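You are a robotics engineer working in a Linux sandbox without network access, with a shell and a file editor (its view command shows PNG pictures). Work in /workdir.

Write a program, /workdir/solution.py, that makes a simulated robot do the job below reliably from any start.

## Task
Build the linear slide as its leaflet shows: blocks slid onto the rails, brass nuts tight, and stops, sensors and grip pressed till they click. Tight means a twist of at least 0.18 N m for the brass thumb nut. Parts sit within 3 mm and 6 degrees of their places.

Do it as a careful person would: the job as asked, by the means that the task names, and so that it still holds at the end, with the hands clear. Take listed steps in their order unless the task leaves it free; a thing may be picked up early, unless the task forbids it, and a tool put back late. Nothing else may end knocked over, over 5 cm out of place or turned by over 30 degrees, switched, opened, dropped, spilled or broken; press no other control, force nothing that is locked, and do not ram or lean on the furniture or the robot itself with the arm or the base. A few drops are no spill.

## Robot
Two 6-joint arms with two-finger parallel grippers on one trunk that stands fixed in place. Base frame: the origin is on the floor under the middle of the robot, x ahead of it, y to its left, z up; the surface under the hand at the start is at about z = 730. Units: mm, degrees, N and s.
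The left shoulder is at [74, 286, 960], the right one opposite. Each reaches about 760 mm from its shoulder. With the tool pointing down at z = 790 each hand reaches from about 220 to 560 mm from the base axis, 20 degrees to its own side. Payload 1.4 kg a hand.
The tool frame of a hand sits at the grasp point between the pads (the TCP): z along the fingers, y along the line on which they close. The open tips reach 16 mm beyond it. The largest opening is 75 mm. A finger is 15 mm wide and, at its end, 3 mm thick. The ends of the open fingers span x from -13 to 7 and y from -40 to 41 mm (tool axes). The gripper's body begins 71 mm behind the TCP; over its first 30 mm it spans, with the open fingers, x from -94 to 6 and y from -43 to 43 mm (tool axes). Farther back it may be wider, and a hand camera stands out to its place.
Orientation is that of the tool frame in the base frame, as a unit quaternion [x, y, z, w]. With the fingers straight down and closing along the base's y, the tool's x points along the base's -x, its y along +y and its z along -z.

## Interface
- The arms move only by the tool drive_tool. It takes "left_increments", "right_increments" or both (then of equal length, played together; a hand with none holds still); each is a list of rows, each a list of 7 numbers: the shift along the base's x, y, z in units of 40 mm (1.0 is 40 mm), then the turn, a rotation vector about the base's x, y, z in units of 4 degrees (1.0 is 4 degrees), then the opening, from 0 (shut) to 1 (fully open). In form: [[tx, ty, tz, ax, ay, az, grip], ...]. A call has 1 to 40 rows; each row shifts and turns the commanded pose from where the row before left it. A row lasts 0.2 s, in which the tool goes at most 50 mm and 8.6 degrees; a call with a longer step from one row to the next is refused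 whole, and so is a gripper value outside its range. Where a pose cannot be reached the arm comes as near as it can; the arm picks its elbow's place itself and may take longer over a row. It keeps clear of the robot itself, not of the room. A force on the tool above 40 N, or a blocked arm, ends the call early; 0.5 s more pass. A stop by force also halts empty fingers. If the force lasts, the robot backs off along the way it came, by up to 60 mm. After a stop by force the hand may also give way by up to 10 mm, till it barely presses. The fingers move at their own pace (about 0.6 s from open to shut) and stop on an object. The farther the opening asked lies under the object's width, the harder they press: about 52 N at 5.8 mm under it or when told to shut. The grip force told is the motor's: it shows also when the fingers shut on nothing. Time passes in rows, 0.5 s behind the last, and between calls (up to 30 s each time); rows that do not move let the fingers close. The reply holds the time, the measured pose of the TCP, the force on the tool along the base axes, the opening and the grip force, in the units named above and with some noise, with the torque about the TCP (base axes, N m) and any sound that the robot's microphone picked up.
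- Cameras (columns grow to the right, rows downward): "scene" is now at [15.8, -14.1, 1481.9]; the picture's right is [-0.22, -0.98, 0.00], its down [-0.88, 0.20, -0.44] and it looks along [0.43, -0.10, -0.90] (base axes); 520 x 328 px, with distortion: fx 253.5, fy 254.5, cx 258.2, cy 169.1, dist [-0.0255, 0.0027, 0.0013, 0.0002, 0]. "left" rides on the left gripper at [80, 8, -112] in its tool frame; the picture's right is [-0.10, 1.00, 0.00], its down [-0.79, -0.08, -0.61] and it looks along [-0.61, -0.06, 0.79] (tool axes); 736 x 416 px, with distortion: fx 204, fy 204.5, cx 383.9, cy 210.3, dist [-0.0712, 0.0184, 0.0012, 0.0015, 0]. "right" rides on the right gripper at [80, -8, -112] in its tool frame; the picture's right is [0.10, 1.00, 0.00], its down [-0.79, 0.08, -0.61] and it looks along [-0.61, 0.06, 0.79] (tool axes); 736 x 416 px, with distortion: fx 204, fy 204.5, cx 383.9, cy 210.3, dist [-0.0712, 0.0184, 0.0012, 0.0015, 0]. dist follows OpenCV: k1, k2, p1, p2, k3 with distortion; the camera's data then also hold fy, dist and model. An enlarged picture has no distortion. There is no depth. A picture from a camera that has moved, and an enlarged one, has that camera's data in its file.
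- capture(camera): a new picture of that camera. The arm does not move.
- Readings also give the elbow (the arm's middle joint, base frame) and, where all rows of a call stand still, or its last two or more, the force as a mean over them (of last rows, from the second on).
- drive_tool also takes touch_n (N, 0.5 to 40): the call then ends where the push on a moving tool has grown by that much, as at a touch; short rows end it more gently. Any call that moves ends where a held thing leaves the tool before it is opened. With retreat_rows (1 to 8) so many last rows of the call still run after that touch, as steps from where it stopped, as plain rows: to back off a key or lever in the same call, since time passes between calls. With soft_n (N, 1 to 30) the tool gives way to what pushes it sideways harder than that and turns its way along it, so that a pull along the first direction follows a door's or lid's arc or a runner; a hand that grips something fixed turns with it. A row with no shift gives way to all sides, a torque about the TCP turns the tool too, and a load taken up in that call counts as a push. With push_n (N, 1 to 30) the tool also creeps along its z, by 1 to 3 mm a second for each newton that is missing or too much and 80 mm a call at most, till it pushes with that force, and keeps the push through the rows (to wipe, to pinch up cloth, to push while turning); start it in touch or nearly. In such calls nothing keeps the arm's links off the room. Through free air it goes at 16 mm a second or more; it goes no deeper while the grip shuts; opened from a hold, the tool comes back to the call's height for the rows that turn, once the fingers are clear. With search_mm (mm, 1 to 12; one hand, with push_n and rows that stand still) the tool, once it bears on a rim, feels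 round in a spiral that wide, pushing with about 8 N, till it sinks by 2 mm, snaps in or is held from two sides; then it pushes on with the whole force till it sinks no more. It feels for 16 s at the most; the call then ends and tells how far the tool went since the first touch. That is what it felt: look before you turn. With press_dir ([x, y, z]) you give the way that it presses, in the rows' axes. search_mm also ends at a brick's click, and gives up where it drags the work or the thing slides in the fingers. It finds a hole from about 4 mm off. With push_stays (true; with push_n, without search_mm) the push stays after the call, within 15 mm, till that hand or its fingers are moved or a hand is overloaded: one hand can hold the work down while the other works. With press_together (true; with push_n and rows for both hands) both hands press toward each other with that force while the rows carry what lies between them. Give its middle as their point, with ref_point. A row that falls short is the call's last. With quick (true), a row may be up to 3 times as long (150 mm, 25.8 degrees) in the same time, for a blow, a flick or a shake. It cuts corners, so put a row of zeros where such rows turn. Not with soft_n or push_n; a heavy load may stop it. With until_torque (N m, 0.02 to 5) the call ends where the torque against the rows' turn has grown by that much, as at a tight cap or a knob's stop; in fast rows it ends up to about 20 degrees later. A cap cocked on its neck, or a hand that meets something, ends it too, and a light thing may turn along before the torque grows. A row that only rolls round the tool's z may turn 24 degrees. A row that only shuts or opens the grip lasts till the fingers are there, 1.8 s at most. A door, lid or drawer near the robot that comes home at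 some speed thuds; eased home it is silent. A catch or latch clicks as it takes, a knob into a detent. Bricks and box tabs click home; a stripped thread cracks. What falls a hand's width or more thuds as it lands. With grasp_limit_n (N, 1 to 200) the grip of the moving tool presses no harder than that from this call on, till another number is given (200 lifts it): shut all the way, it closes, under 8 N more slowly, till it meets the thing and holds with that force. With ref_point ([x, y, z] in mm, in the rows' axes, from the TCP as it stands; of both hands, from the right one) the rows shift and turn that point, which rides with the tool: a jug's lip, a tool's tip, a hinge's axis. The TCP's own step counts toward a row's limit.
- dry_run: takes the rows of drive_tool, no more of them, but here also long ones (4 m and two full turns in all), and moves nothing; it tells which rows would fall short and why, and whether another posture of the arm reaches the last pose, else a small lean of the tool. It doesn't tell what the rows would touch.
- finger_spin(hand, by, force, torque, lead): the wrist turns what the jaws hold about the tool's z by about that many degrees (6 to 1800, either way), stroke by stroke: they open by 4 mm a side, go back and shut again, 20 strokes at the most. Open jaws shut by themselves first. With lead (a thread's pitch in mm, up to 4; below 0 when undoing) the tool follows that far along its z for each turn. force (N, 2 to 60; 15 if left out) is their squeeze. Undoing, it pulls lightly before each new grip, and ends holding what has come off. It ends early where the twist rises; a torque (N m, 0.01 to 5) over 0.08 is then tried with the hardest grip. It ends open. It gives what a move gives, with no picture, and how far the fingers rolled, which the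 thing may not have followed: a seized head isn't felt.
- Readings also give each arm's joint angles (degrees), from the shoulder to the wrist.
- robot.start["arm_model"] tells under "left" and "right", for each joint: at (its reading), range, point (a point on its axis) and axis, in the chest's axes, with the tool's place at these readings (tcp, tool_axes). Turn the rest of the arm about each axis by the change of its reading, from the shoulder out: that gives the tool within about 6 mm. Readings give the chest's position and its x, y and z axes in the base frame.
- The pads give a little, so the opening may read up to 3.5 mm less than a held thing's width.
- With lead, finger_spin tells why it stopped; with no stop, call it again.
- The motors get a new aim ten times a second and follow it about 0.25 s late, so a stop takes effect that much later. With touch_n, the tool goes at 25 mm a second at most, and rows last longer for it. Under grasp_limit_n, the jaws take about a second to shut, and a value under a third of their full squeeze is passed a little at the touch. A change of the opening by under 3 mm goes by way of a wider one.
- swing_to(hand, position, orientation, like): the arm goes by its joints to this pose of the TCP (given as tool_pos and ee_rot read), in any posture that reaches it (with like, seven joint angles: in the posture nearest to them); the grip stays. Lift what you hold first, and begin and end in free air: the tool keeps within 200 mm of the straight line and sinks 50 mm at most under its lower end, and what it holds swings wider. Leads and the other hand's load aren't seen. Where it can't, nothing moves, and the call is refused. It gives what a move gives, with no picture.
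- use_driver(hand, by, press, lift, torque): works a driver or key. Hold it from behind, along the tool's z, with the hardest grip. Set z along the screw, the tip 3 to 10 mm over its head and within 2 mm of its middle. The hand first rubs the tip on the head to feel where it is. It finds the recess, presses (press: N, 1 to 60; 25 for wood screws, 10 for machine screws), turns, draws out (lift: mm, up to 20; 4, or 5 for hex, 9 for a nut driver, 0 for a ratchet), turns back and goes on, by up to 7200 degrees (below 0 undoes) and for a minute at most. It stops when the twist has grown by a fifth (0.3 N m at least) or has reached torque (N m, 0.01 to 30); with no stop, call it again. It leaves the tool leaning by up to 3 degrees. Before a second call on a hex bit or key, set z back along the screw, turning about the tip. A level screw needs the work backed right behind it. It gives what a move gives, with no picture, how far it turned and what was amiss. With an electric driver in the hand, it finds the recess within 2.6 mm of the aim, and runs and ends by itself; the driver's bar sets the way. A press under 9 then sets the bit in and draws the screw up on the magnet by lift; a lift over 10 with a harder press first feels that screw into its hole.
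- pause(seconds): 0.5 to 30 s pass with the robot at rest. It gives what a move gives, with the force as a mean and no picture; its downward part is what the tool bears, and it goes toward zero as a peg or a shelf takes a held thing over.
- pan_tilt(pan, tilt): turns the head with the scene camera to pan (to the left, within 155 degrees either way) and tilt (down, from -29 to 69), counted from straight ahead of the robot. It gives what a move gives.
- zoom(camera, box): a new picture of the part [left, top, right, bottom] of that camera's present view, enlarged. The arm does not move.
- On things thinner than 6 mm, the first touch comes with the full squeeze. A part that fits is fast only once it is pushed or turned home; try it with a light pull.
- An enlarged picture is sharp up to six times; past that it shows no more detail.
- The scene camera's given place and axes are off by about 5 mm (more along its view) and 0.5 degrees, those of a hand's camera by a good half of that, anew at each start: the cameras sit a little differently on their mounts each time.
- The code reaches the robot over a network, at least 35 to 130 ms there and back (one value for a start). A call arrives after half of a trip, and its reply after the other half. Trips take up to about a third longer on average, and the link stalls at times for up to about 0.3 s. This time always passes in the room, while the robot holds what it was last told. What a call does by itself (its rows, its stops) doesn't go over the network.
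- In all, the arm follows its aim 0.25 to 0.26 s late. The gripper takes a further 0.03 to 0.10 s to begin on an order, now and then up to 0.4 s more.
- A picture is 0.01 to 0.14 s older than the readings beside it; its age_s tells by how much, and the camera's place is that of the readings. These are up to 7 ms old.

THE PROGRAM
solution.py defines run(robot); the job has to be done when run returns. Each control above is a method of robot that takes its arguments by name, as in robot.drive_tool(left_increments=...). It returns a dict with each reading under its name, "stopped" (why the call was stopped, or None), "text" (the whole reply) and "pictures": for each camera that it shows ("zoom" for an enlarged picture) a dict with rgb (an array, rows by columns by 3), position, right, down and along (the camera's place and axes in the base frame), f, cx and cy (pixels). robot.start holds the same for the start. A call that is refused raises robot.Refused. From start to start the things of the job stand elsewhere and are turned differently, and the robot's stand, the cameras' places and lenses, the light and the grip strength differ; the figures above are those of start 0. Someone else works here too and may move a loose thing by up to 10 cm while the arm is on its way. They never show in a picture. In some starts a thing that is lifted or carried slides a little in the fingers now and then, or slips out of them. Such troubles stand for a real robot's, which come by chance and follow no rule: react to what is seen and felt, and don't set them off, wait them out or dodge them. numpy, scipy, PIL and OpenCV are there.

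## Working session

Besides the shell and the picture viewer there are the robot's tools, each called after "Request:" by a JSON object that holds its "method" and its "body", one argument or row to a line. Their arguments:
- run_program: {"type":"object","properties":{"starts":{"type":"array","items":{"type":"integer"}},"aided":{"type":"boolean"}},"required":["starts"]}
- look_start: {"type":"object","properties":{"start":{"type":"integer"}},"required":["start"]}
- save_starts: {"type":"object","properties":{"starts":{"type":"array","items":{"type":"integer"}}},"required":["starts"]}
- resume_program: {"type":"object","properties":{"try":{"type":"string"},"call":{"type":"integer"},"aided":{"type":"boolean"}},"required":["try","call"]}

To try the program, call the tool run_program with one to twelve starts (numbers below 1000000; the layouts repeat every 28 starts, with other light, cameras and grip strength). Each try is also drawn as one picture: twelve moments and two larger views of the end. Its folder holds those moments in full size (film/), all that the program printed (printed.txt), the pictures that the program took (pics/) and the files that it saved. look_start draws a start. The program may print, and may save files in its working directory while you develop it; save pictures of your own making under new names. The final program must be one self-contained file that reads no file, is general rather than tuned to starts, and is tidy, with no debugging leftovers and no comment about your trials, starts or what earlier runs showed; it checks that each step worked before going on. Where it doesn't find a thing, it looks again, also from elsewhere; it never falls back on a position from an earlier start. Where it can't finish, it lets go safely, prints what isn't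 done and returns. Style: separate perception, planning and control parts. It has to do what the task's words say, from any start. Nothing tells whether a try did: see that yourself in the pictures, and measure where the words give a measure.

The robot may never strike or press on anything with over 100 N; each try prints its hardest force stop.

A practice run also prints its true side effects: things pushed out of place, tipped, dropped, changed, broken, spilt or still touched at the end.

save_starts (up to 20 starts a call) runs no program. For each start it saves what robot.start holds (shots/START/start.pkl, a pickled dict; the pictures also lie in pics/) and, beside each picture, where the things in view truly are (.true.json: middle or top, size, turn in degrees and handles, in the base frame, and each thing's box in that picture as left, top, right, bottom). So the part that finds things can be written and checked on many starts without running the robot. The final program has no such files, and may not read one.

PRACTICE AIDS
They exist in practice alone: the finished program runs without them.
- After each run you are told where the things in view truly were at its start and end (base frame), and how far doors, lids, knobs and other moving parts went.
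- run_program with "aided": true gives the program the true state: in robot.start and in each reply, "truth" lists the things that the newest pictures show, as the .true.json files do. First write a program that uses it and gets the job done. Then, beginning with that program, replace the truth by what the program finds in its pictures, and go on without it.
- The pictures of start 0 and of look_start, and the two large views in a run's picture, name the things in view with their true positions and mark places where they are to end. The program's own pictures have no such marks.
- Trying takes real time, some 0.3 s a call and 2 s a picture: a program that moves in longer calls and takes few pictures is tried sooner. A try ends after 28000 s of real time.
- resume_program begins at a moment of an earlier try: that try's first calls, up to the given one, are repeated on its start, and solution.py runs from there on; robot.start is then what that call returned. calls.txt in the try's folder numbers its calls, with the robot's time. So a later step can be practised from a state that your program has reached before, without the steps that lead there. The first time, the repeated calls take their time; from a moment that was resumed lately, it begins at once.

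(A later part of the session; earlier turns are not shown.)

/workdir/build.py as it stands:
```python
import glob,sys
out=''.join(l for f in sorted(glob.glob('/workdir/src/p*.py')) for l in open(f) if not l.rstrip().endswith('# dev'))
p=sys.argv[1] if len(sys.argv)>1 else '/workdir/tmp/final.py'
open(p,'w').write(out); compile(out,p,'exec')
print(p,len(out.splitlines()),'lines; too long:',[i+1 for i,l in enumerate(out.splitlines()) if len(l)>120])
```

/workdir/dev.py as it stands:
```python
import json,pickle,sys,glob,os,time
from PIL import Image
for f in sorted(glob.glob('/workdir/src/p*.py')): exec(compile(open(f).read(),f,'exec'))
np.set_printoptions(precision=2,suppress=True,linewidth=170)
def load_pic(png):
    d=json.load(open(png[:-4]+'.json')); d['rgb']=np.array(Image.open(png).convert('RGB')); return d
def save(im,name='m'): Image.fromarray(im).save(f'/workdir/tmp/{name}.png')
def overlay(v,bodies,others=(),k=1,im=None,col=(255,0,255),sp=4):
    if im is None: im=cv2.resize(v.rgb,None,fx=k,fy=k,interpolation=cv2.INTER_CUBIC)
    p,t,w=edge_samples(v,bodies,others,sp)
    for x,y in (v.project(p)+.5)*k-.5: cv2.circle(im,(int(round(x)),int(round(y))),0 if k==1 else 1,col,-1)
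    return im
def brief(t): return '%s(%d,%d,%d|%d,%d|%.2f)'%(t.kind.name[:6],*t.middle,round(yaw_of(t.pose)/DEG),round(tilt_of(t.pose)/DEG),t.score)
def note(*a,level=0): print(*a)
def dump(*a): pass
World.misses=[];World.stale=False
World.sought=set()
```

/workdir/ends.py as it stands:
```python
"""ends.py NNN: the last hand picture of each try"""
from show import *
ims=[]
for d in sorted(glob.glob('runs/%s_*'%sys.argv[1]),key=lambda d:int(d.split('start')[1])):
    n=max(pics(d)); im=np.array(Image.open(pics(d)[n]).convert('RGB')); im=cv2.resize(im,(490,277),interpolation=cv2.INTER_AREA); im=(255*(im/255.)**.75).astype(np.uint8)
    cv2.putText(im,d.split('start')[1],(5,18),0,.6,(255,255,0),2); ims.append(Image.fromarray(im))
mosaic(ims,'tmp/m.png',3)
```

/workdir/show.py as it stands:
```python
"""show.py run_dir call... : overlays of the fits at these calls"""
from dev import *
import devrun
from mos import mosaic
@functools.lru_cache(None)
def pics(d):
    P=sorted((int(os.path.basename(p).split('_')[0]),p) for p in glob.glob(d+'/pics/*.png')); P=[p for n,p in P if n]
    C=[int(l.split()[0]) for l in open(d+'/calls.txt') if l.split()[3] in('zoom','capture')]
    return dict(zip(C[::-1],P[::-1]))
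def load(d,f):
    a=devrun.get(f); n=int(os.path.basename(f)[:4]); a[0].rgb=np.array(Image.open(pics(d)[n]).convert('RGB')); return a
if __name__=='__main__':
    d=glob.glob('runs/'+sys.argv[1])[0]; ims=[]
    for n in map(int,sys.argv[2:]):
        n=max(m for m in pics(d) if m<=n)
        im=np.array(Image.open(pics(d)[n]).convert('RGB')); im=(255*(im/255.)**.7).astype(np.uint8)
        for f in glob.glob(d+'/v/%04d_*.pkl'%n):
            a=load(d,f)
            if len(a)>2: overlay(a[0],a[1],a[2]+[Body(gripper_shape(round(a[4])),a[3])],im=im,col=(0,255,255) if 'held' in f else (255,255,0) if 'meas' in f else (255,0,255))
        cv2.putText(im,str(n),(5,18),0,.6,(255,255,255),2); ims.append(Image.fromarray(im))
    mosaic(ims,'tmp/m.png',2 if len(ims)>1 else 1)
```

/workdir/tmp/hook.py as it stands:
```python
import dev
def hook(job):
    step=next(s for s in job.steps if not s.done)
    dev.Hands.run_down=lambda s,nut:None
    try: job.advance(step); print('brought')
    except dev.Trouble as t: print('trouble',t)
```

```bash
cd /workdir && mv tmp/hook.py tmp/hook2.off; python build.py solution.py && python lint.py solution.py; cp solution.py old/solution_053.py; cp -r src old/src_053; wc -l solution.py; grep -n "open(\|pickle\|dev\b\|truth\|note(\|dump(" solution.py; diff old/solution_049.py solution.py
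```

```text
solution.py 3093 lines; too long: []
unused local __init__ mask
unused local _blank_out mask
3087                 print("Stopped:", trouble)
3089         print("Not done: " + ", ".join(undone) if undone else "The slide is built.")
3093 solution.py
1014c1014,1015
<     level = (r + g + b) / MAT_RGB.sum()
---
>     level, burnt_out = (r + g + b) / MAT_RGB.sum(), image > 238
>     reddest = np.where(burnt_out[..., 0], 1.2 * r, r)
1017,1019c1018,1020
<             "yellow": (g > 1.45 * b) & (r > 0.95 * g) & (r < 1.55 * g) & (g - b > 1.2 * (r - g)),
<             "wood": (r > 1.17 * g) & (r < 1.6 * g) & (g > 1.2 * b) & (g - b < 1.6 * (r - g)),
<             "blue": (b > 1.6 * r) & (b > 1.3 * g),
---
>             "yellow": (g > 1.45 * b) & (reddest > 0.95 * g) & (r < 1.55 * g) & (g - b > 1.2 * (r - g)),
>             "wood": (reddest > 1.17 * g) & (r < 1.6 * g) & (g > 1.2 * b) & (g - b < 1.6 * (r - g)),
>             "blue": (b > 1.6 * r) & (b > 1.3 * g) | burnt_out[..., 2] & (b > 1.35 * r) & (b > 1.12 * g),
1022c1023
<             "light": (r > 1.25 * MAT_RGB[0]) & (g < 1.11 * r) & (r < 1.12 * b),
---
>             "light": (r > 1.25 * MAT_RGB[0]) & (g < 1.11 * r) & (r < 1.12 * b) | burnt_out.all(2),
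1027c1028
<             "mat": (g > 1.08 * r) & (g > 1.06 * b) & (g < 1.45 * r) & (level > 0.5)}
---
>             "mat": (g > 1.08 * reddest) & (g > 1.06 * b) & (g < 1.45 * r) & (level > 0.5)}
1070c1071
<     """The mat's outline on the floor plan, from the large green patches of a view."""
---
>     """The mat's outline on the floor plan: the rectangle round the large green patches of a view."""
1077c1078
<     return cv2.convexHull(np.vstack([spots, under_robot]).astype(np.float32))
---
>     return cv2.boxPoints(cv2.minAreaRect(np.vstack([spots, under_robot]).astype(np.float32)))[:, None]
1796,1797c1797,1798
<     def observe(self, arm, view, things, own=FIXED, doubt=FIXED, least=0.6):
<         """Fits things to a hand's view. The misfit is shared out between the arm, their own slack and a doubt."""
---
>     def _fit(self, arm, view, things, cov):
>         """Fits things to a hand's view: their middle, the arm's rates there, the misfit to expect, and the fit."""
1801,1802c1802,1807
<         expected = rates @ arm.calibration.cov @ rates.T + own + doubt + np.outer(depth, depth)
<         fit = locate(view, things, self._around(arm, things), about, expected)
---
>         expected = rates @ arm.calibration.cov @ rates.T + cov + np.outer(depth, depth)
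>         return about, rates, expected, locate(view, things, self._around(arm, things), about, expected)
> 
>     def observe(self, arm, view, things, own=FIXED, doubt=FIXED, least=0.6):
>         """Takes in a good fit of things. The misfit is shared out between the arm, their own slack and a doubt."""
>         about, rates, expected, fit = self._fit(arm, view, things, own + doubt)
1846a1852,1864
>     def see_bed(self, arm, view):
>         """Takes bearings from the bed and what is fixed on it. A poor fit may mean that the bed has been pushed."""
>         world, bed, carriage = self.world, self.world.bed.pose, self.world.carriage()
>         fixed, doubt = [world.bed] + [part for part in world.fitted() if part not in carriage], slack(0.1, 0.03)
>         if self.observe(arm, view, fixed, doubt=doubt, least=0.8):
>             return True
>         better = max(self._fit(arm, view, fixed, doubt)[-1].support + 0.12, 0.68)
>         if not self.observe(arm, view, fixed, slack((4, 4, 0), (0, 0, 2)), doubt, better):
>             return self.observe(arm, view, fixed, doubt=doubt, least=0.55)
>         for part in carriage:
>             part.pose = world.bed.pose @ inv(bed) @ part.pose
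>         return True
> 
1848,1852c1866,1867
<         """Takes bearings from the bed and what is fixed on it, and then sees where the carriage stands."""
<         world = self.world
<         carriage = world.carriage()
<         fixed = [world.bed] + [part for part in world.fitted() if part not in carriage]
<         seen = self.observe(arm, view, fixed, doubt=slack(0.1, 0.03), least=0.55)
---
>         """As see_bed, and then sees where the carriage stands."""
>         world, seen = self.world, self.see_bed(arm, view)
1856c1871
<                      or self.observe(arm, view, carriage, far, least=0.6))
---
>                      or self.observe(arm, view, world.carriage(), far, least=0.6))
2283a2299
>         sinking = nut.pose[2, 3] - self.world.ground(centre) if arm is None else 0
2287c2303
<             costs = self.cost(turner, around, hold.width + 8, things)
---
>             costs = self.cost(turner, raised(around, -sinking), hold.width + 8, things)
2334a2351,2352
> # This much of a nut's way down is left to be turned by feel.
> LAST_TURN = 130 * DEG
2459c2477
<         part, allowance = arm.held, np.zeros(3)
---
>         part, allowance, rim = arm.held, np.zeros(3), depth - 1.5
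2474c2492
<             if left() > depth - 1.5:
---
>             if left() > rim:
2476,2480c2494,2496
<             if left() > depth - 1.5:
<                 # The part stands on the rim, which tells its distance along the line of sight.
<                 landing, sight = look()[:3], (part.pose - arm.pose @ arm.mount)[:3, 3]
<                 landing -= sight * np.clip(landing[2] - depth, 0, 0.7) / sight[2]
<                 allowance[:2] = np.clip(allowance[:2] - 0.6 * np.clip(landing[:2], -2, 2), -1.5, 1.5)
---
>             caught = left() > rim
>             landing = (look() if caught else twist_between(seat(), part.pose))[:3] - depth * UP
>             sight = (part.pose - arm.pose @ arm.mount)[:3, 3]
2482c2498
<                 if left() < depth - 1.5:
---
>                 if left() < rim:
2486c2502
<             if 0 < left() < depth - 1.5:
---
>             if 0 < left() < rim:
2491c2507
<                 if self.ears.clicked or not 2 < left() < depth - 1.5:
---
>                 if self.ears.clicked or not 2 < left() < rim:
2497a2514,2518
>             if caught or miss[2] > depth - 3:
>                 # The part came down on the rim or its chamfer, which tells its distance along the line of sight.
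>                 landing -= sight * np.clip(landing[2] - np.clip(landing[2], -1, 0), -1.5, 0.7) / sight[2]
>                 allowance[:2] = np.clip(allowance[:2] - 0.6 * np.clip(landing[:2], -2, 2), -1.8, 1.8)
>                 rim = depth - 3.2
2645c2666
<         """Turns a nut down to the table with a light grip."""
---
>         """Turns a nut down with a light grip, as far as the gap under it can be trusted."""
2647c2668
<         left = self.eyes.turn_left(arm, nut)
---
>         left = self.eyes.turn_left(arm, nut) - LAST_TURN
2658c2679
<             before, left = left, self.eyes.turn_left(arm, nut)
---
>             before, left = left, self.eyes.turn_left(arm, nut) - LAST_TURN
2662c2683
<         required(left < 2 * math.pi, "run the nut down")
---
>         required(left < 1.2 * math.pi, "run the nut down")
2668c2689
<         for _ in range(math.ceil(500 * DEG / sweep)):
---
>         for _ in range(math.ceil(650 * DEG / sweep)):
```

Request:
{"method": "run_program", "body": {
  "starts": [147,153,154,155,156,157,158,159,160,161,162,163]
}}

```text
start 147: the program ran to its end; ended at 2302 s after 1425 calls; force stops 0; side effects: none; picture: runs/053_start147/film.png
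truly, at the start (base frame, mm): slide bed middle [470.0, -83.0, 742.0], turned 88.0 degrees; slide rail middle [334.0, 24.0, 737.0], turned -91.0 degrees; slide rail middle [231.0, -1.0, 737.0], turned -94.0 degrees; runner block middle [732.0, -407.0, 751.0], turned -141.0 degrees; runner block middle [269.0, -387.0, 751.0], turned 128.0 degrees; runner block middle [532.0, -427.0, 751.0], turned 24.0 degrees; runner block middle [450.0, -417.0, 751.0], turned -99.0 degrees; slide table middle [629.0, 284.0, 748.0], turned -73.0 degrees; white scale bar middle [430.0, 241.0, 737.0], turned 106.0 degrees; brass thumb nut middle [665.0, -298.0, 737.0], turned 106.0 degrees; red end stop middle [284.0, -441.0, 749.0], turned -119.0 degrees; brass thumb nut middle [266.0, -196.0, 737.0], turned 130.0 degrees; red end stop middle [429.0, -306.0, 749.0], turned 72.0 degrees; brass thumb nut middle [329.0, -247.0, 737.0], turned -135.0 degrees; red end stop middle [516.0, -297.0, 749.0], turned -59.0 degrees; brass thumb nut middle [590.0, -302.0, 737.0], turned -110.0 degrees
truly, at the end (base frame, mm): slide bed middle [470.0, -83.0, 742.0], turned 88.0 degrees; slide rail middle [506.0, -84.0, 751.0], turned -92.0 degrees; slide rail middle [434.0, -82.0, 751.0], turned -92.0 degrees; runner block middle [433.0, -110.0, 767.0], turned -93.0 degrees; runner block middle [434.0, -54.0, 767.0], turned -93.0 degrees; runner block middle [507.0, -56.0, 767.0], turned 87.0 degrees; runner block middle [505.0, -112.0, 767.0], turned 87.0 degrees; slide table middle [469.0, -82.0, 786.0], turned -92.0 degrees; white scale bar middle [542.0, -85.0, 751.0], turned 88.0 degrees; brass thumb nut middle [433.0, -110.0, 783.0], turned -78.0 degrees; red end stop middle [431.0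, -168.0, 755.0], turned 178.0 degrees; brass thumb nut middle [505.0, -112.0, 783.0], turned 162.0 degrees; red end stop middle [503.0, -170.0, 755.0], turned 85.0 degrees; brass thumb nut middle [507.0, -56.0, 783.0], turned -169.0 degrees; red end stop middle [509.0, 2.0, 755.0], turned -32.0 degrees; brass thumb nut middle [434.0, -54.0, 783.0], turned -178.0 degrees
The slide is built.

start 153: the program ran to its end; ended at 2175 s after 1285 calls; force stops 0; side effects: none; picture: runs/053_start153/film.png
truly, at the start (base frame, mm): slide bed middle [405.0, -72.0, 742.0], turned -90.0 degrees; slide rail middle [185.0, -133.0, 737.0], turned 87.0 degrees; slide rail middle [230.0, -12.0, 737.0], turned -87.0 degrees; runner block middle [536.0, -476.0, 751.0], turned 143.0 degrees; runner block middle [521.0, -392.0, 751.0], turned 0.0 degrees; runner block middle [398.0, -294.0, 751.0], turned 98.0 degrees; runner block middle [186.0, -358.0, 751.0], turned -103.0 degrees; slide table middle [518.0, 279.0, 748.0], turned -95.0 degrees; white scale bar middle [351.0, 182.0, 737.0], turned -25.0 degrees; brass thumb nut middle [184.0, -295.0, 737.0], turned -169.0 degrees; red end stop middle [260.0, -254.0, 749.0], turned -137.0 degrees; brass thumb nut middle [253.0, -363.0, 737.0], turned -177.0 degrees; red end stop middle [453.0, -315.0, 749.0], turned -86.0 degrees; brass thumb nut middle [281.0, -421.0, 737.0], turned 113.0 degrees; red end stop middle [426.0, -400.0, 749.0], turned 93.0 degrees; brass thumb nut middle [224.0, -427.0, 737.0], turned 2.0 degrees
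truly, at the end (base frame, mm): slide bed middle [405.0, -72.0, 742.0], turned -90.0 degrees; slide rail middle [369.0, -72.0, 751.0], turned 90.0 degrees; slide rail middle [441.0, -72.0, 751.0], turned -90.0 degrees; runner block middle [441.0, -101.0, 767.0], turned -90.0 degrees; runner block middle [441.0, -42.0, 767.0], turned 89.0 degrees; runner block middle [369.0, -43.0, 767.0], turned -90.0 degrees; runner block middle [369.0, -102.0, 767.0], turned -90.0 degrees; slide table middle [405.0, -72.0, 786.0], turned -90.0 degrees; white scale bar middle [333.0, -72.0, 751.0], turned -90.0 degrees; brass thumb nut middle [369.0, -102.0, 783.0], turned -18.0 degrees; red end stop middle [369.0, -158.0, 755.0], turned 178.0 degrees; brass thumb nut middle [441.0, -101.0, 783.0], turned -12.0 degrees; red end stop middle [441.0, -158.0, 755.0], turned -70.0 degrees; brass thumb nut middle [441.0, -42.0, 783.0], turned -83.0 degrees; red end stop middle [441.0, 14.0, 755.0], turned 152.0 degrees; brass thumb nut middle [369.0, -43.0, 783.0], turned 60.0 degrees
The slide is built.

start 154: the program ran to its end; ended at 2435 s after 1483 calls; force stops 0; side effects: none; picture: runs/053_start154/film.png
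truly, at the start (base frame, mm): slide bed middle [505.0, 28.0, 742.0], turned -90.0 degrees; slide rail middle [388.0, 47.0, 737.0], turned -88.0 degrees; slide rail middle [286.0, 11.0, 737.0], turned -86.0 degrees; runner block middle [603.0, -365.0, 751.0], turned -173.0 degrees; runner block middle [574.0, -232.0, 751.0], turned 141.0 degrees; runner block middle [714.0, -238.0, 751.0], turned 40.0 degrees; runner block middle [500.0, -323.0, 751.0], turned 58.0 degrees; slide table middle [558.0, 381.0, 748.0], turned 139.0 degrees; white scale bar middle [353.0, 391.0, 737.0], turned -66.0 degrees; brass thumb nut middle [358.0, -212.0, 737.0], turned 167.0 degrees; red end stop middle [290.0, -173.0, 749.0], turned 63.0 degrees; brass thumb nut middle [273.0, -297.0, 737.0], turned 82.0 degrees; red end stop middle [552.0, -195.0, 742.0], turned -43.0 degrees; brass thumb nut middle [379.0, -280.0, 737.0], turned 91.0 degrees; red end stop middle [310.0, -245.0, 749.0], turned 93.0 degrees; brass thumb nut middle [323.0, -330.0, 737.0], turned -31.0 degrees
truly, at the end (base frame, mm): slide bed middle [505.0, 28.0, 742.0], turned -90.0 degrees; slide rail middle [469.0, 29.0, 751.0], turned -90.0 degrees; slide rail middle [541.0, 28.0, 751.0], turned -90.0 degrees; runner block middle [541.0, -2.0, 767.0], turned -91.0 degrees; runner block middle [469.0, 58.0, 767.0], turned -91.0 degrees; runner block middle [469.0, 0.0, 767.0], turned 90.0 degrees; runner block middle [541.0, 56.0, 767.0], turned 89.0 degrees; slide table middle [505.0, 28.0, 786.0], turned 89.0 degrees; white scale bar middle [432.0, 28.0, 751.0], turned -90.0 degrees; brass thumb nut middle [541.0, 56.0, 783.0], turned -141.0 degrees; red end stop middle [541.0, -58.0, 755.0],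 turned 33.0 degrees; brass thumb nut middle [541.0, -2.0, 783.0], turned 136.0 degrees; red end stop middle [469.0, -58.0, 755.0], turned 45.0 degrees; brass thumb nut middle [469.0, 58.0, 783.0], turned 153.0 degrees; red end stop middle [469.0, 114.0, 755.0], turned 92.0 degrees; brass thumb nut middle [469.0, 0.0, 783.0], turned 78.0 degrees
The slide is built.

start 155: the program ran to its end; ended at 2137 s after 1164 calls; force stops 0; side effects: none; picture: runs/053_start155/film.png
truly, at the start (base frame, mm): slide bed middle [405.0, -22.0, 742.0], turned -90.0 degrees; slide rail middle [285.0, -24.0, 737.0], turned -88.0 degrees; slide rail middle [205.0, -10.0, 737.0], turned -105.0 degrees; runner block middle [245.0, -286.0, 751.0], turned -69.0 degrees; runner block middle [572.0, -268.0, 751.0], turned -5.0 degrees; runner block middle [209.0, -170.0, 751.0], turned -149.0 degrees; runner block middle [416.0, -344.0, 751.0], turned 36.0 degrees; slide table middle [518.0, 279.0, 748.0], turned -16.0 degrees; white scale bar middle [366.0, 243.0, 737.0], turned -54.0 degrees; brass thumb nut middle [485.0, -247.0, 737.0], turned -180.0 degrees; red end stop middle [274.0, -195.0, 749.0], turned -167.0 degrees; brass thumb nut middle [438.0, -274.0, 737.0], turned -49.0 degrees; red end stop middle [386.0, -411.0, 749.0], turned 77.0 degrees; brass thumb nut middle [177.0, -289.0, 737.0], turned -99.0 degrees; red end stop middle [375.0, -239.0, 749.0], turned 22.0 degrees; brass thumb nut middle [206.0, -366.0, 737.0], turned 25.0 degrees
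truly, at the end (base frame, mm): slide bed middle [405.0, -22.0, 742.0], turned -90.0 degrees; slide rail middle [441.0, -22.0, 751.0], turned -90.0 degrees; slide rail middle [369.0, -22.0, 751.0], turned -90.0 degrees; runner block middle [441.0, -50.0, 767.0], turned 89.0 degrees; runner block middle [369.0, -52.0, 767.0], turned -90.0 degrees; runner block middle [369.0, 4.0, 767.0], turned 89.0 degrees; runner block middle [441.0, 8.0, 767.0], turned 89.0 degrees; slide table middle [406.0, -22.0, 786.0], turned -89.0 degrees; white scale bar middle [333.0, -22.0, 751.0], turned -90.0 degrees; brass thumb nut middle [441.0, -50.0, 783.0], turned -30.0 degrees; red end stop middle [369.0, 64.0, 755.0], turned 178.0 degrees; brass thumb nut middle [441.0, 8.0, 783.0], turned 59.0 degrees; red end stop middle [441.0, 64.0, 755.0], turned 152.0 degrees; brass thumb nut middle [369.0, -52.0, 783.0], turned -83.0 degrees; red end stop middle [441.0, -108.0, 755.0], turned 38.0 degrees; brass thumb nut middle [369.0, 4.0, 783.0], turned -137.0 degrees
The slide is built.

start 156: the program ran to its end; ended at 678 s after 362 calls; force stops 2, the hardest at 40 N; side effects: none; picture: runs/053_start156/film.png
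truly, at the start (base frame, mm): slide bed middle [405.0, 28.0, 742.0], turned -90.0 degrees; slide rail middle [276.0, 48.0, 737.0], turned -92.0 degrees; slide rail middle [216.0, 108.0, 737.0], turned -85.0 degrees; runner block middle [578.0, -292.0, 751.0], turned 180.0 degrees; runner block middle [557.0, -382.0, 751.0], turned 91.0 degrees; runner block middle [408.0, -202.0, 751.0], turned -95.0 degrees; runner block middle [446.0, -305.0, 751.0], turned -87.0 degrees; slide table middle [456.0, 373.0, 748.0], turned 118.0 degrees; white scale bar middle [293.0, 412.0, 737.0], turned -1.0 degrees; brass thumb nut middle [529.0, 91.0, 737.0], turned -50.0 degrees; red end stop middle [176.0, -108.0, 749.0], turned 28.0 degrees; brass thumb nut middle [268.0, -171.0, 737.0], turned 171.0 degrees; red end stop middle [540.0, -110.0, 749.0], turned 178.0 degrees; brass thumb nut middle [191.0, -275.0, 737.0], turned 168.0 degrees; red end stop middle [474.0, -235.0, 749.0], turned -16.0 degrees; brass thumb nut middle [268.0, -121.0, 737.0], turned 120.0 degrees
truly, at the end (base frame, mm): slide bed middle [381.0, 46.0, 742.0], turned -90.0 degrees; slide rail middle [287.0, 48.0, 737.0], turned -90.0 degrees; slide rail middle [442.0, 27.0, 751.0], turned -90.0 degrees; runner block middle [578.0, -292.0, 751.0], turned 180.0 degrees; runner block middle [557.0, -382.0, 751.0], turned 91.0 degrees; runner block middle [408.0, -202.0, 751.0], turned -95.0 degrees; runner block middle [446.0, -305.0, 751.0], turned -87.0 degrees; slide table middle [456.0, 373.0, 748.0], turned 118.0 degrees; white scale bar middle [293.0, 412.0, 737.0], turned -1.0 degrees; brass thumb nut middle [529.0, 91.0, 737.0], turned -50.0 degrees; red end stop middle [176.0, -108.0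, 749.0], turned 28.0 degrees; brass thumb nut middle [268.0, -171.0, 737.0], turned 171.0 degrees; red end stop middle [540.0, -110.0, 749.0], turned 178.0 degrees; brass thumb nut middle [191.0, -275.0, 737.0], turned 168.0 degrees; red end stop middle [474.0, -235.0, 749.0], turned -16.0 degrees; brass thumb nut middle [268.0, -121.0, 737.0], turned 120.0 degrees
Stopped: could not bring the left hand to its place
Not done: rails, blocks, stops, table, nuts, grip, sensors, scale bar

start 157: the program ran to its end; ended at 2234 s after 1350 calls; force stops 0; side effects: none; picture: runs/053_start157/film.png
truly, at the start (base frame, mm): slide bed middle [505.0, -22.0, 742.0], turned -90.0 degrees; slide rail middle [357.0, -28.0, 737.0], turned -86.0 degrees; slide rail middle [286.0, -59.0, 737.0], turned -80.0 degrees; runner block middle [599.0, -268.0, 751.0], turned -152.0 degrees; runner block middle [573.0, -335.0, 751.0], turned -1.0 degrees; runner block middle [504.0, -256.0, 751.0], turned -121.0 degrees; runner block middle [499.0, -366.0, 751.0], turned 95.0 degrees; slide table middle [624.0, 306.0, 748.0], turned 104.0 degrees; white scale bar middle [397.0, 198.0, 737.0], turned 16.0 degrees; brass thumb nut middle [731.0, -291.0, 737.0], turned 106.0 degrees; red end stop middle [298.0, -345.0, 749.0], turned 142.0 degrees; brass thumb nut middle [352.0, -283.0, 737.0], turned 119.0 degrees; red end stop middle [367.0, -350.0, 749.0], turned -116.0 degrees; brass thumb nut middle [333.0, -203.0, 737.0], turned 103.0 degrees; brass thumb nut middle [288.0, -282.0, 737.0], turned -119.0 degrees; red end stop middle [646.0, -188.0, 749.0], turned 110.0 degrees
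truly, at the end (base frame, mm): slide bed middle [505.0, -22.0, 742.0], turned -90.0 degrees; slide rail middle [541.0, -22.0, 751.0], turned -90.0 degrees; slide rail middle [469.0, -22.0, 751.0], turned -90.0 degrees; runner block middle [469.0, 7.0, 767.0], turned -91.0 degrees; runner block middle [541.0, -51.0, 767.0], turned 89.0 degrees; runner block middle [541.0, 7.0, 767.0], turned -91.0 degrees; runner block middle [469.0, -51.0, 767.0], turned -91.0 degrees; slide table middle [504.0, -22.0, 786.0], turned 90.0 degrees; white scale bar middle [433.0, -22.0, 751.0], turned -90.0 degrees; brass thumb nut middle [469.0, -51.0, 783.0], turned -179.0 degrees; red end stop middle [469.0, 64.0, 755.0], turned -99.0 degrees; brass thumb nut middle [541.0, -51.0, 783.0], turned 154.0 degrees; red end stop middle [541.0, -108.0, 755.0], turned -72.0 degrees; brass thumb nut middle [541.0, 7.0, 783.0], turned 136.0 degrees; red end stop middle [469.0, -108.0, 755.0], turned 39.0 degrees; brass thumb nut middle [469.0, 7.0, 783.0], turned 168.0 degrees
The slide is built.

start 158: the program ran to its end; ended at 2316 s after 1408 calls; force stops 0; side effects: none; picture: runs/053_start158/film.png
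truly, at the start (base frame, mm): slide bed middle [505.0, 28.0, 742.0], turned -90.0 degrees; slide rail middle [374.0, -41.0, 737.0], turned 85.0 degrees; slide rail middle [281.0, 73.0, 737.0], turned -93.0 degrees; runner block middle [565.0, -260.0, 751.0], turned -83.0 degrees; runner block middle [577.0, -368.0, 751.0], turned 29.0 degrees; runner block middle [508.0, -212.0, 751.0], turned -91.0 degrees; runner block middle [500.0, -320.0, 751.0], turned 1.0 degrees; slide table middle [557.0, 285.0, 748.0], turned 128.0 degrees; white scale bar middle [385.0, 282.0, 737.0], turned -117.0 degrees; brass thumb nut middle [625.0, -173.0, 737.0], turned 179.0 degrees; red end stop middle [363.0, 94.0, 749.0], turned -95.0 degrees; brass thumb nut middle [356.0, -227.0, 737.0], turned -144.0 degrees; red end stop middle [306.0, -222.0, 749.0], turned -74.0 degrees; brass thumb nut middle [339.0, -335.0, 737.0], turned 171.0 degrees; red end stop middle [279.0, -104.0, 749.0], turned -137.0 degrees; brass thumb nut middle [329.0, -276.0, 737.0], turned -175.0 degrees
truly, at the end (base frame, mm): slide bed middle [505.0, 28.0, 742.0], turned -90.0 degrees; slide rail middle [541.0, 28.0, 751.0], turned 90.0 degrees; slide rail middle [469.0, 28.0, 751.0], turned -90.0 degrees; runner block middle [469.0, 0.0, 767.0], turned -90.0 degrees; runner block middle [541.0, -1.0, 767.0], turned 89.0 degrees; runner block middle [469.0, 56.0, 767.0], turned -91.0 degrees; runner block middle [541.0, 56.0, 767.0], turned 89.0 degrees; slide table middle [505.0, 28.0, 786.0], turned 90.0 degrees; white scale bar middle [432.0, 28.0, 751.0], turned -90.0 degrees; brass thumb nut middle [541.0, -1.0, 783.0], turned -155.0 degrees; red end stop middle [541.0, -58.0, 755.0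], turned -125.0 degrees; brass thumb nut middle [541.0, 56.0, 783.0], turned -84.0 degrees; red end stop middle [469.0, 114.0, 755.0], turned -75.0 degrees; brass thumb nut middle [469.0, 56.0, 783.0], turned -155.0 degrees; red end stop middle [541.0, 114.0, 755.0], turned -92.0 degrees; brass thumb nut middle [469.0, 0.0, 783.0], turned 144.0 degrees
The slide is built.

start 159: the program ran to its end; ended at 2144 s after 1249 calls; force stops 0; side effects: none; picture: runs/053_start159/film.png
truly, at the start (base frame, mm): slide bed middle [505.0, -22.0, 742.0], turned -90.0 degrees; slide rail middle [390.0, -18.0, 737.0], turned -90.0 degrees; slide rail middle [336.0, 3.0, 737.0], turned -91.0 degrees; runner block middle [572.0, -333.0, 751.0], turned -177.0 degrees; runner block middle [767.0, -321.0, 751.0], turned 121.0 degrees; runner block middle [510.0, -254.0, 751.0], turned -87.0 degrees; runner block middle [301.0, -396.0, 751.0], turned -154.0 degrees; slide table middle [563.0, 236.0, 748.0], turned -160.0 degrees; white scale bar middle [378.0, 288.0, 737.0], turned -20.0 degrees; brass thumb nut middle [371.0, -213.0, 737.0], turned 122.0 degrees; red end stop middle [629.0, -151.0, 749.0], turned -105.0 degrees; brass thumb nut middle [380.0, -366.0, 737.0], turned -97.0 degrees; red end stop middle [497.0, -361.0, 749.0], turned 140.0 degrees; brass thumb nut middle [320.0, -294.0, 737.0], turned -96.0 degrees; red end stop middle [659.0, -357.0, 749.0], turned -84.0 degrees; brass thumb nut middle [296.0, -182.0, 737.0], turned -101.0 degrees
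truly, at the end (base frame, mm): slide bed middle [505.0, -22.0, 742.0], turned -90.0 degrees; slide rail middle [469.0, -22.0, 751.0], turned -90.0 degrees; slide rail middle [541.0, -22.0, 751.0], turned -90.0 degrees; runner block middle [541.0, -52.0, 767.0], turned -90.0 degrees; runner block middle [469.0, -51.0, 767.0], turned 89.0 degrees; runner block middle [542.0, 7.0, 767.0], turned -90.0 degrees; runner block middle [469.0, 6.0, 767.0], turned -91.0 degrees; slide table middle [506.0, -22.0, 786.0], turned 90.0 degrees; white scale bar middle [433.0, -22.0, 751.0], turned -90.0 degrees; brass thumb nut middle [542.0, 7.0, 783.0], turned 167.0 degrees; red end stop middle [469.0, -108.0, 755.0], turned -45.0 degrees; brass thumb nut middle [541.0, -52.0, 783.0], turned -25.0 degrees; red end stop middle [541.0, -108.0, 755.0], turned 170.0 degrees; brass thumb nut middle [469.0, 6.0, 783.0], turned -104.0 degrees; red end stop middle [541.0, 64.0, 755.0], turned -24.0 degrees; brass thumb nut middle [469.0, -51.0, 783.0], turned -56.0 degrees
The slide is built.

start 160: the program ran to its end; ended at 2072 s after 1247 calls; force stops 0; side effects: none; picture: runs/053_start160/film.png
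truly, at the start (base frame, mm): slide bed middle [405.0, 78.0, 742.0], turned -90.0 degrees; slide rail middle [286.0, 105.0, 737.0], turned -87.0 degrees; slide rail middle [195.0, 166.0, 737.0], turned 88.0 degrees; runner block middle [475.0, -181.0, 751.0], turned -146.0 degrees; runner block middle [253.0, -74.0, 751.0], turned 72.0 degrees; runner block middle [541.0, -269.0, 751.0], turned -167.0 degrees; runner block middle [452.0, -257.0, 751.0], turned 31.0 degrees; slide table middle [533.0, 389.0, 748.0], turned -30.0 degrees; white scale bar middle [295.0, 331.0, 737.0], turned 144.0 degrees; brass thumb nut middle [266.0, -277.0, 737.0], turned -118.0 degrees; red end stop middle [529.0, 29.0, 749.0], turned -74.0 degrees; brass thumb nut middle [196.0, -26.0, 737.0], turned -172.0 degrees; red end stop middle [189.0, -132.0, 749.0], turned -85.0 degrees; brass thumb nut middle [219.0, -177.0, 737.0], turned -174.0 degrees; red end stop middle [365.0, -201.0, 753.0], turned 121.0 degrees; brass thumb nut middle [411.0, -118.0, 737.0], turned 91.0 degrees
truly, at the end (base frame, mm): slide bed middle [405.0, 78.0, 742.0], turned -90.0 degrees; slide rail middle [441.0, 78.0, 751.0], turned -90.0 degrees; slide rail middle [369.0, 78.0, 751.0], turned 90.0 degrees; runner block middle [369.0, 105.0, 767.0], turned -90.0 degrees; runner block middle [441.0, 107.0, 767.0], turned 89.0 degrees; runner block middle [441.0, 49.0, 767.0], turned -91.0 degrees; runner block middle [369.0, 49.0, 767.0], turned 90.0 degrees; slide table middle [405.0, 77.0, 786.0], turned -90.0 degrees; white scale bar middle [333.0, 78.0, 751.0], turned -90.0 degrees; brass thumb nut middle [441.0, 49.0, 783.0], turned -117.0 degrees; red end stop middle [369.0, 164.0, 755.0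], turned -135.0 degrees; brass thumb nut middle [369.0, 49.0, 783.0], turned -64.0 degrees; red end stop middle [369.0, -8.0, 755.0], turned -130.0 degrees; brass thumb nut middle [369.0, 105.0, 783.0], turned -50.0 degrees; red end stop middle [441.0, -8.0, 755.0], turned 136.0 degrees; brass thumb nut middle [441.0, 107.0, 783.0], turned 59.0 degrees
The slide is built.

start 161: the program ran to its end; ended at 1900 s after 1121 calls; force stops 0; side effects: none; picture: runs/053_start161/film.png
truly, at the start (base frame, mm): slide bed middle [455.0, 78.0, 742.0], turned -90.0 degrees; slide rail middle [319.0, 184.0, 737.0], turned 93.0 degrees; slide rail middle [252.0, 155.0, 737.0], turned -82.0 degrees; runner block middle [516.0, -143.0, 751.0], turned -34.0 degrees; runner block middle [599.0, -259.0, 751.0], turned 127.0 degrees; runner block middle [239.0, -55.0, 751.0], turned 67.0 degrees; runner block middle [293.0, -330.0, 751.0], turned -24.0 degrees; slide table middle [561.0, 400.0, 748.0], turned -96.0 degrees; white scale bar middle [455.0, 416.0, 737.0], turned -88.0 degrees; brass thumb nut middle [300.0, -49.0, 737.0], turned 167.0 degrees; red end stop middle [447.0, -158.0, 749.0], turned -167.0 degrees; brass thumb nut middle [307.0, -170.0, 737.0], turned 103.0 degrees; red end stop middle [448.0, -275.0, 749.0], turned -39.0 degrees; brass thumb nut middle [502.0, -234.0, 737.0], turned 0.0 degrees; red end stop middle [278.0, -253.0, 749.0], turned 81.0 degrees; brass thumb nut middle [441.0, -210.0, 737.0], turned -94.0 degrees
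truly, at the end (base frame, mm): slide bed middle [455.0, 78.0, 742.0], turned -90.0 degrees; slide rail middle [419.0, 78.0, 751.0], turned 90.0 degrees; slide rail middle [491.0, 78.0, 751.0], turned -90.0 degrees; runner block middle [492.0, 52.0, 767.0], turned 90.0 degrees; runner block middle [419.0, 106.0, 767.0], turned -90.0 degrees; runner block middle [492.0, 108.0, 767.0], turned 90.0 degrees; runner block middle [420.0, 49.0, 767.0], turned 90.0 degrees; slide table middle [456.0, 79.0, 786.0], turned -89.0 degrees; white scale bar middle [383.0, 78.0, 751.0], turned -90.0 degrees; brass thumb nut middle [492.0, 108.0, 783.0], turned -84.0 degrees; red end stop middle [491.0, 164.0, 755.0], turned 178.0 degrees; brass thumb nut middle [492.0, 52.0, 783.0], turned 90.0 degrees; red end stop middle [491.0, -8.0, 755.0], turned -10.0 degrees; brass thumb nut middle [420.0, 49.0, 783.0], turned 94.0 degrees; red end stop middle [419.0, 164.0, 755.0], turned 66.0 degrees; brass thumb nut middle [419.0, 106.0, 783.0], turned -32.0 degrees
The slide is built.

start 162: the program ran to its end; ended at 1917 s after 1135 calls; force stops 0; side effects: none; picture: runs/053_start162/film.png
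truly, at the start (base frame, mm): slide bed middle [455.0, 128.0, 742.0], turned -90.0 degrees; slide rail middle [327.0, 134.0, 737.0], turned -98.0 degrees; slide rail middle [258.0, 127.0, 737.0], turned -99.0 degrees; runner block middle [530.0, -98.0, 751.0], turned 96.0 degrees; runner block middle [665.0, -143.0, 751.0], turned 98.0 degrees; runner block middle [442.0, -110.0, 751.0], turned -90.0 degrees; runner block middle [521.0, -245.0, 751.0], turned 131.0 degrees; slide table middle [634.0, 463.0, 748.0], turned 139.0 degrees; white scale bar middle [261.0, 456.0, 737.0], turned -97.0 degrees; brass thumb nut middle [243.0, -176.0, 737.0], turned 122.0 degrees; red end stop middle [255.0, -46.0, 749.0], turned -67.0 degrees; brass thumb nut middle [309.0, -42.0, 737.0], turned -120.0 degrees; red end stop middle [599.0, -213.0, 749.0], turned -97.0 degrees; brass thumb nut middle [272.0, -96.0, 737.0], turned 42.0 degrees; red end stop middle [223.0, -240.0, 749.0], turned -59.0 degrees; brass thumb nut middle [321.0, -209.0, 737.0], turned -134.0 degrees
truly, at the end (base frame, mm): slide bed middle [455.0, 128.0, 742.0], turned -90.0 degrees; slide rail middle [419.0, 128.0, 751.0], turned -90.0 degrees; slide rail middle [491.0, 128.0, 751.0], turned -90.0 degrees; runner block middle [419.0, 157.0, 767.0], turned 89.0 degrees; runner block middle [419.0, 100.0, 767.0], turned 89.0 degrees; runner block middle [491.0, 156.0, 767.0], turned -91.0 degrees; runner block middle [491.0, 100.0, 767.0], turned -91.0 degrees; slide table middle [456.0, 127.0, 786.0], turned 90.0 degrees; white scale bar middle [383.0, 128.0, 751.0], turned -90.0 degrees; brass thumb nut middle [419.0, 157.0, 783.0], turned -98.0 degrees; red end stop middle [491.0, 214.0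, 755.0], turned -6.0 degrees; brass thumb nut middle [491.0, 100.0, 783.0], turned -10.0 degrees; red end stop middle [419.0, 214.0, 755.0], turned -52.0 degrees; brass thumb nut middle [491.0, 156.0, 783.0], turned 147.0 degrees; red end stop middle [419.0, 42.0, 755.0], turned -165.0 degrees; brass thumb nut middle [419.0, 100.0, 783.0], turned -139.0 degrees
The slide is built.

start 163: the program ran to its end; ended at 2473 s after 1458 calls; force stops 0; side effects: none; picture: runs/053_start163/film.png
truly, at the start (base frame, mm): slide bed middle [405.0, -22.0, 742.0], turned -90.0 degrees; slide rail middle [273.0, -78.0, 737.0], turned -94.0 degrees; slide rail middle [191.0, -48.0, 737.0], turned -98.0 degrees; runner block middle [555.0, -297.0, 751.0], turned 10.0 degrees; runner block middle [482.0, -372.0, 751.0], turned 123.0 degrees; runner block middle [469.0, -290.0, 751.0], turned -83.0 degrees; runner block middle [400.0, -309.0, 751.0], turned -2.0 degrees; slide table middle [480.0, 324.0, 748.0], turned -36.0 degrees; white scale bar middle [292.0, 381.0, 737.0], turned -165.0 degrees; brass thumb nut middle [223.0, -300.0, 737.0], turned -95.0 degrees; red end stop middle [249.0, -293.0, 749.0], turned -35.0 degrees; brass thumb nut middle [180.0, -233.0, 737.0], turned -78.0 degrees; red end stop middle [261.0, -244.0, 749.0], turned 171.0 degrees; brass thumb nut middle [278.0, -366.0, 737.0], turned 108.0 degrees; red end stop middle [177.0, -184.0, 749.0], turned -112.0 degrees; brass thumb nut middle [419.0, -376.0, 737.0], turned -102.0 degrees
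truly, at the end (base frame, mm): slide bed middle [405.0, -22.0, 742.0], turned -90.0 degrees; slide rail middle [441.0, -22.0, 751.0], turned -90.0 degrees; slide rail middle [369.0, -22.0, 751.0], turned -90.0 degrees; runner block middle [441.0, -51.0, 767.0], turned 89.0 degrees; runner block middle [369.0, 8.0, 767.0], turned -89.0 degrees; runner block middle [369.0, -50.0, 767.0], turned 89.0 degrees; runner block middle [441.0, 7.0, 767.0], turned 89.0 degrees; slide table middle [405.0, -22.0, 786.0], turned -90.0 degrees; white scale bar middle [333.0, -21.0, 751.0], turned -90.0 degrees; brass thumb nut middle [369.0, 8.0, 783.0], turned 103.0 degrees; red end stop middle [369.0, -108.0, 755.0], turned -90.0 degrees; brass thumb nut middle [369.0, -50.0, 783.0], turned 90.0 degrees; red end stop middle [369.0, 64.0, 755.0], turned -120.0 degrees; brass thumb nut middle [441.0, -51.0, 783.0], turned -83.0 degrees; red end stop middle [441.0, -108.0, 755.0], turned 173.0 degrees; brass thumb nut middle [441.0, 7.0, 783.0], turned 19.0 degrees
The slide is built.
```

```bash
cd /workdir; ./P ends.py 053; cp tmp/m.png tmp/ends053.png; grep -n -i "stop\|block\|force" runs/053_start156/calls.txt | cut -c1-250 | head -40; head -3 runs/053_start156/calls.txt | cut -c1-300; cat q.py
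```

```text
1 3.7 s drive_tool
2 6.8 s drive_tool
3 6.9 s zoom
"""q.py run from to: camera place and the mat point looked at, for each picture of a self-contained run"""
from show import *
d='runs/'+sys.argv[1]; a,b=map(int,sys.argv[2:4]); T={int(l.split()[0]):l.split()[1] for l in open(d+'/calls.txt')}
last=None
for n,p in sorted(pics(d).items()):
    if a<=n<=b:
        v=View(load_pic(p)); s=v.on_level([(v.width/2,v.height/2)],750)[0]
        if last is None or norm(v.pose[:3,3]-last)>float(sys.argv[4]): print(n,T[n],v.pose[:3,3].round(),s[:2].round()); last=v.pose[:3,3]
```

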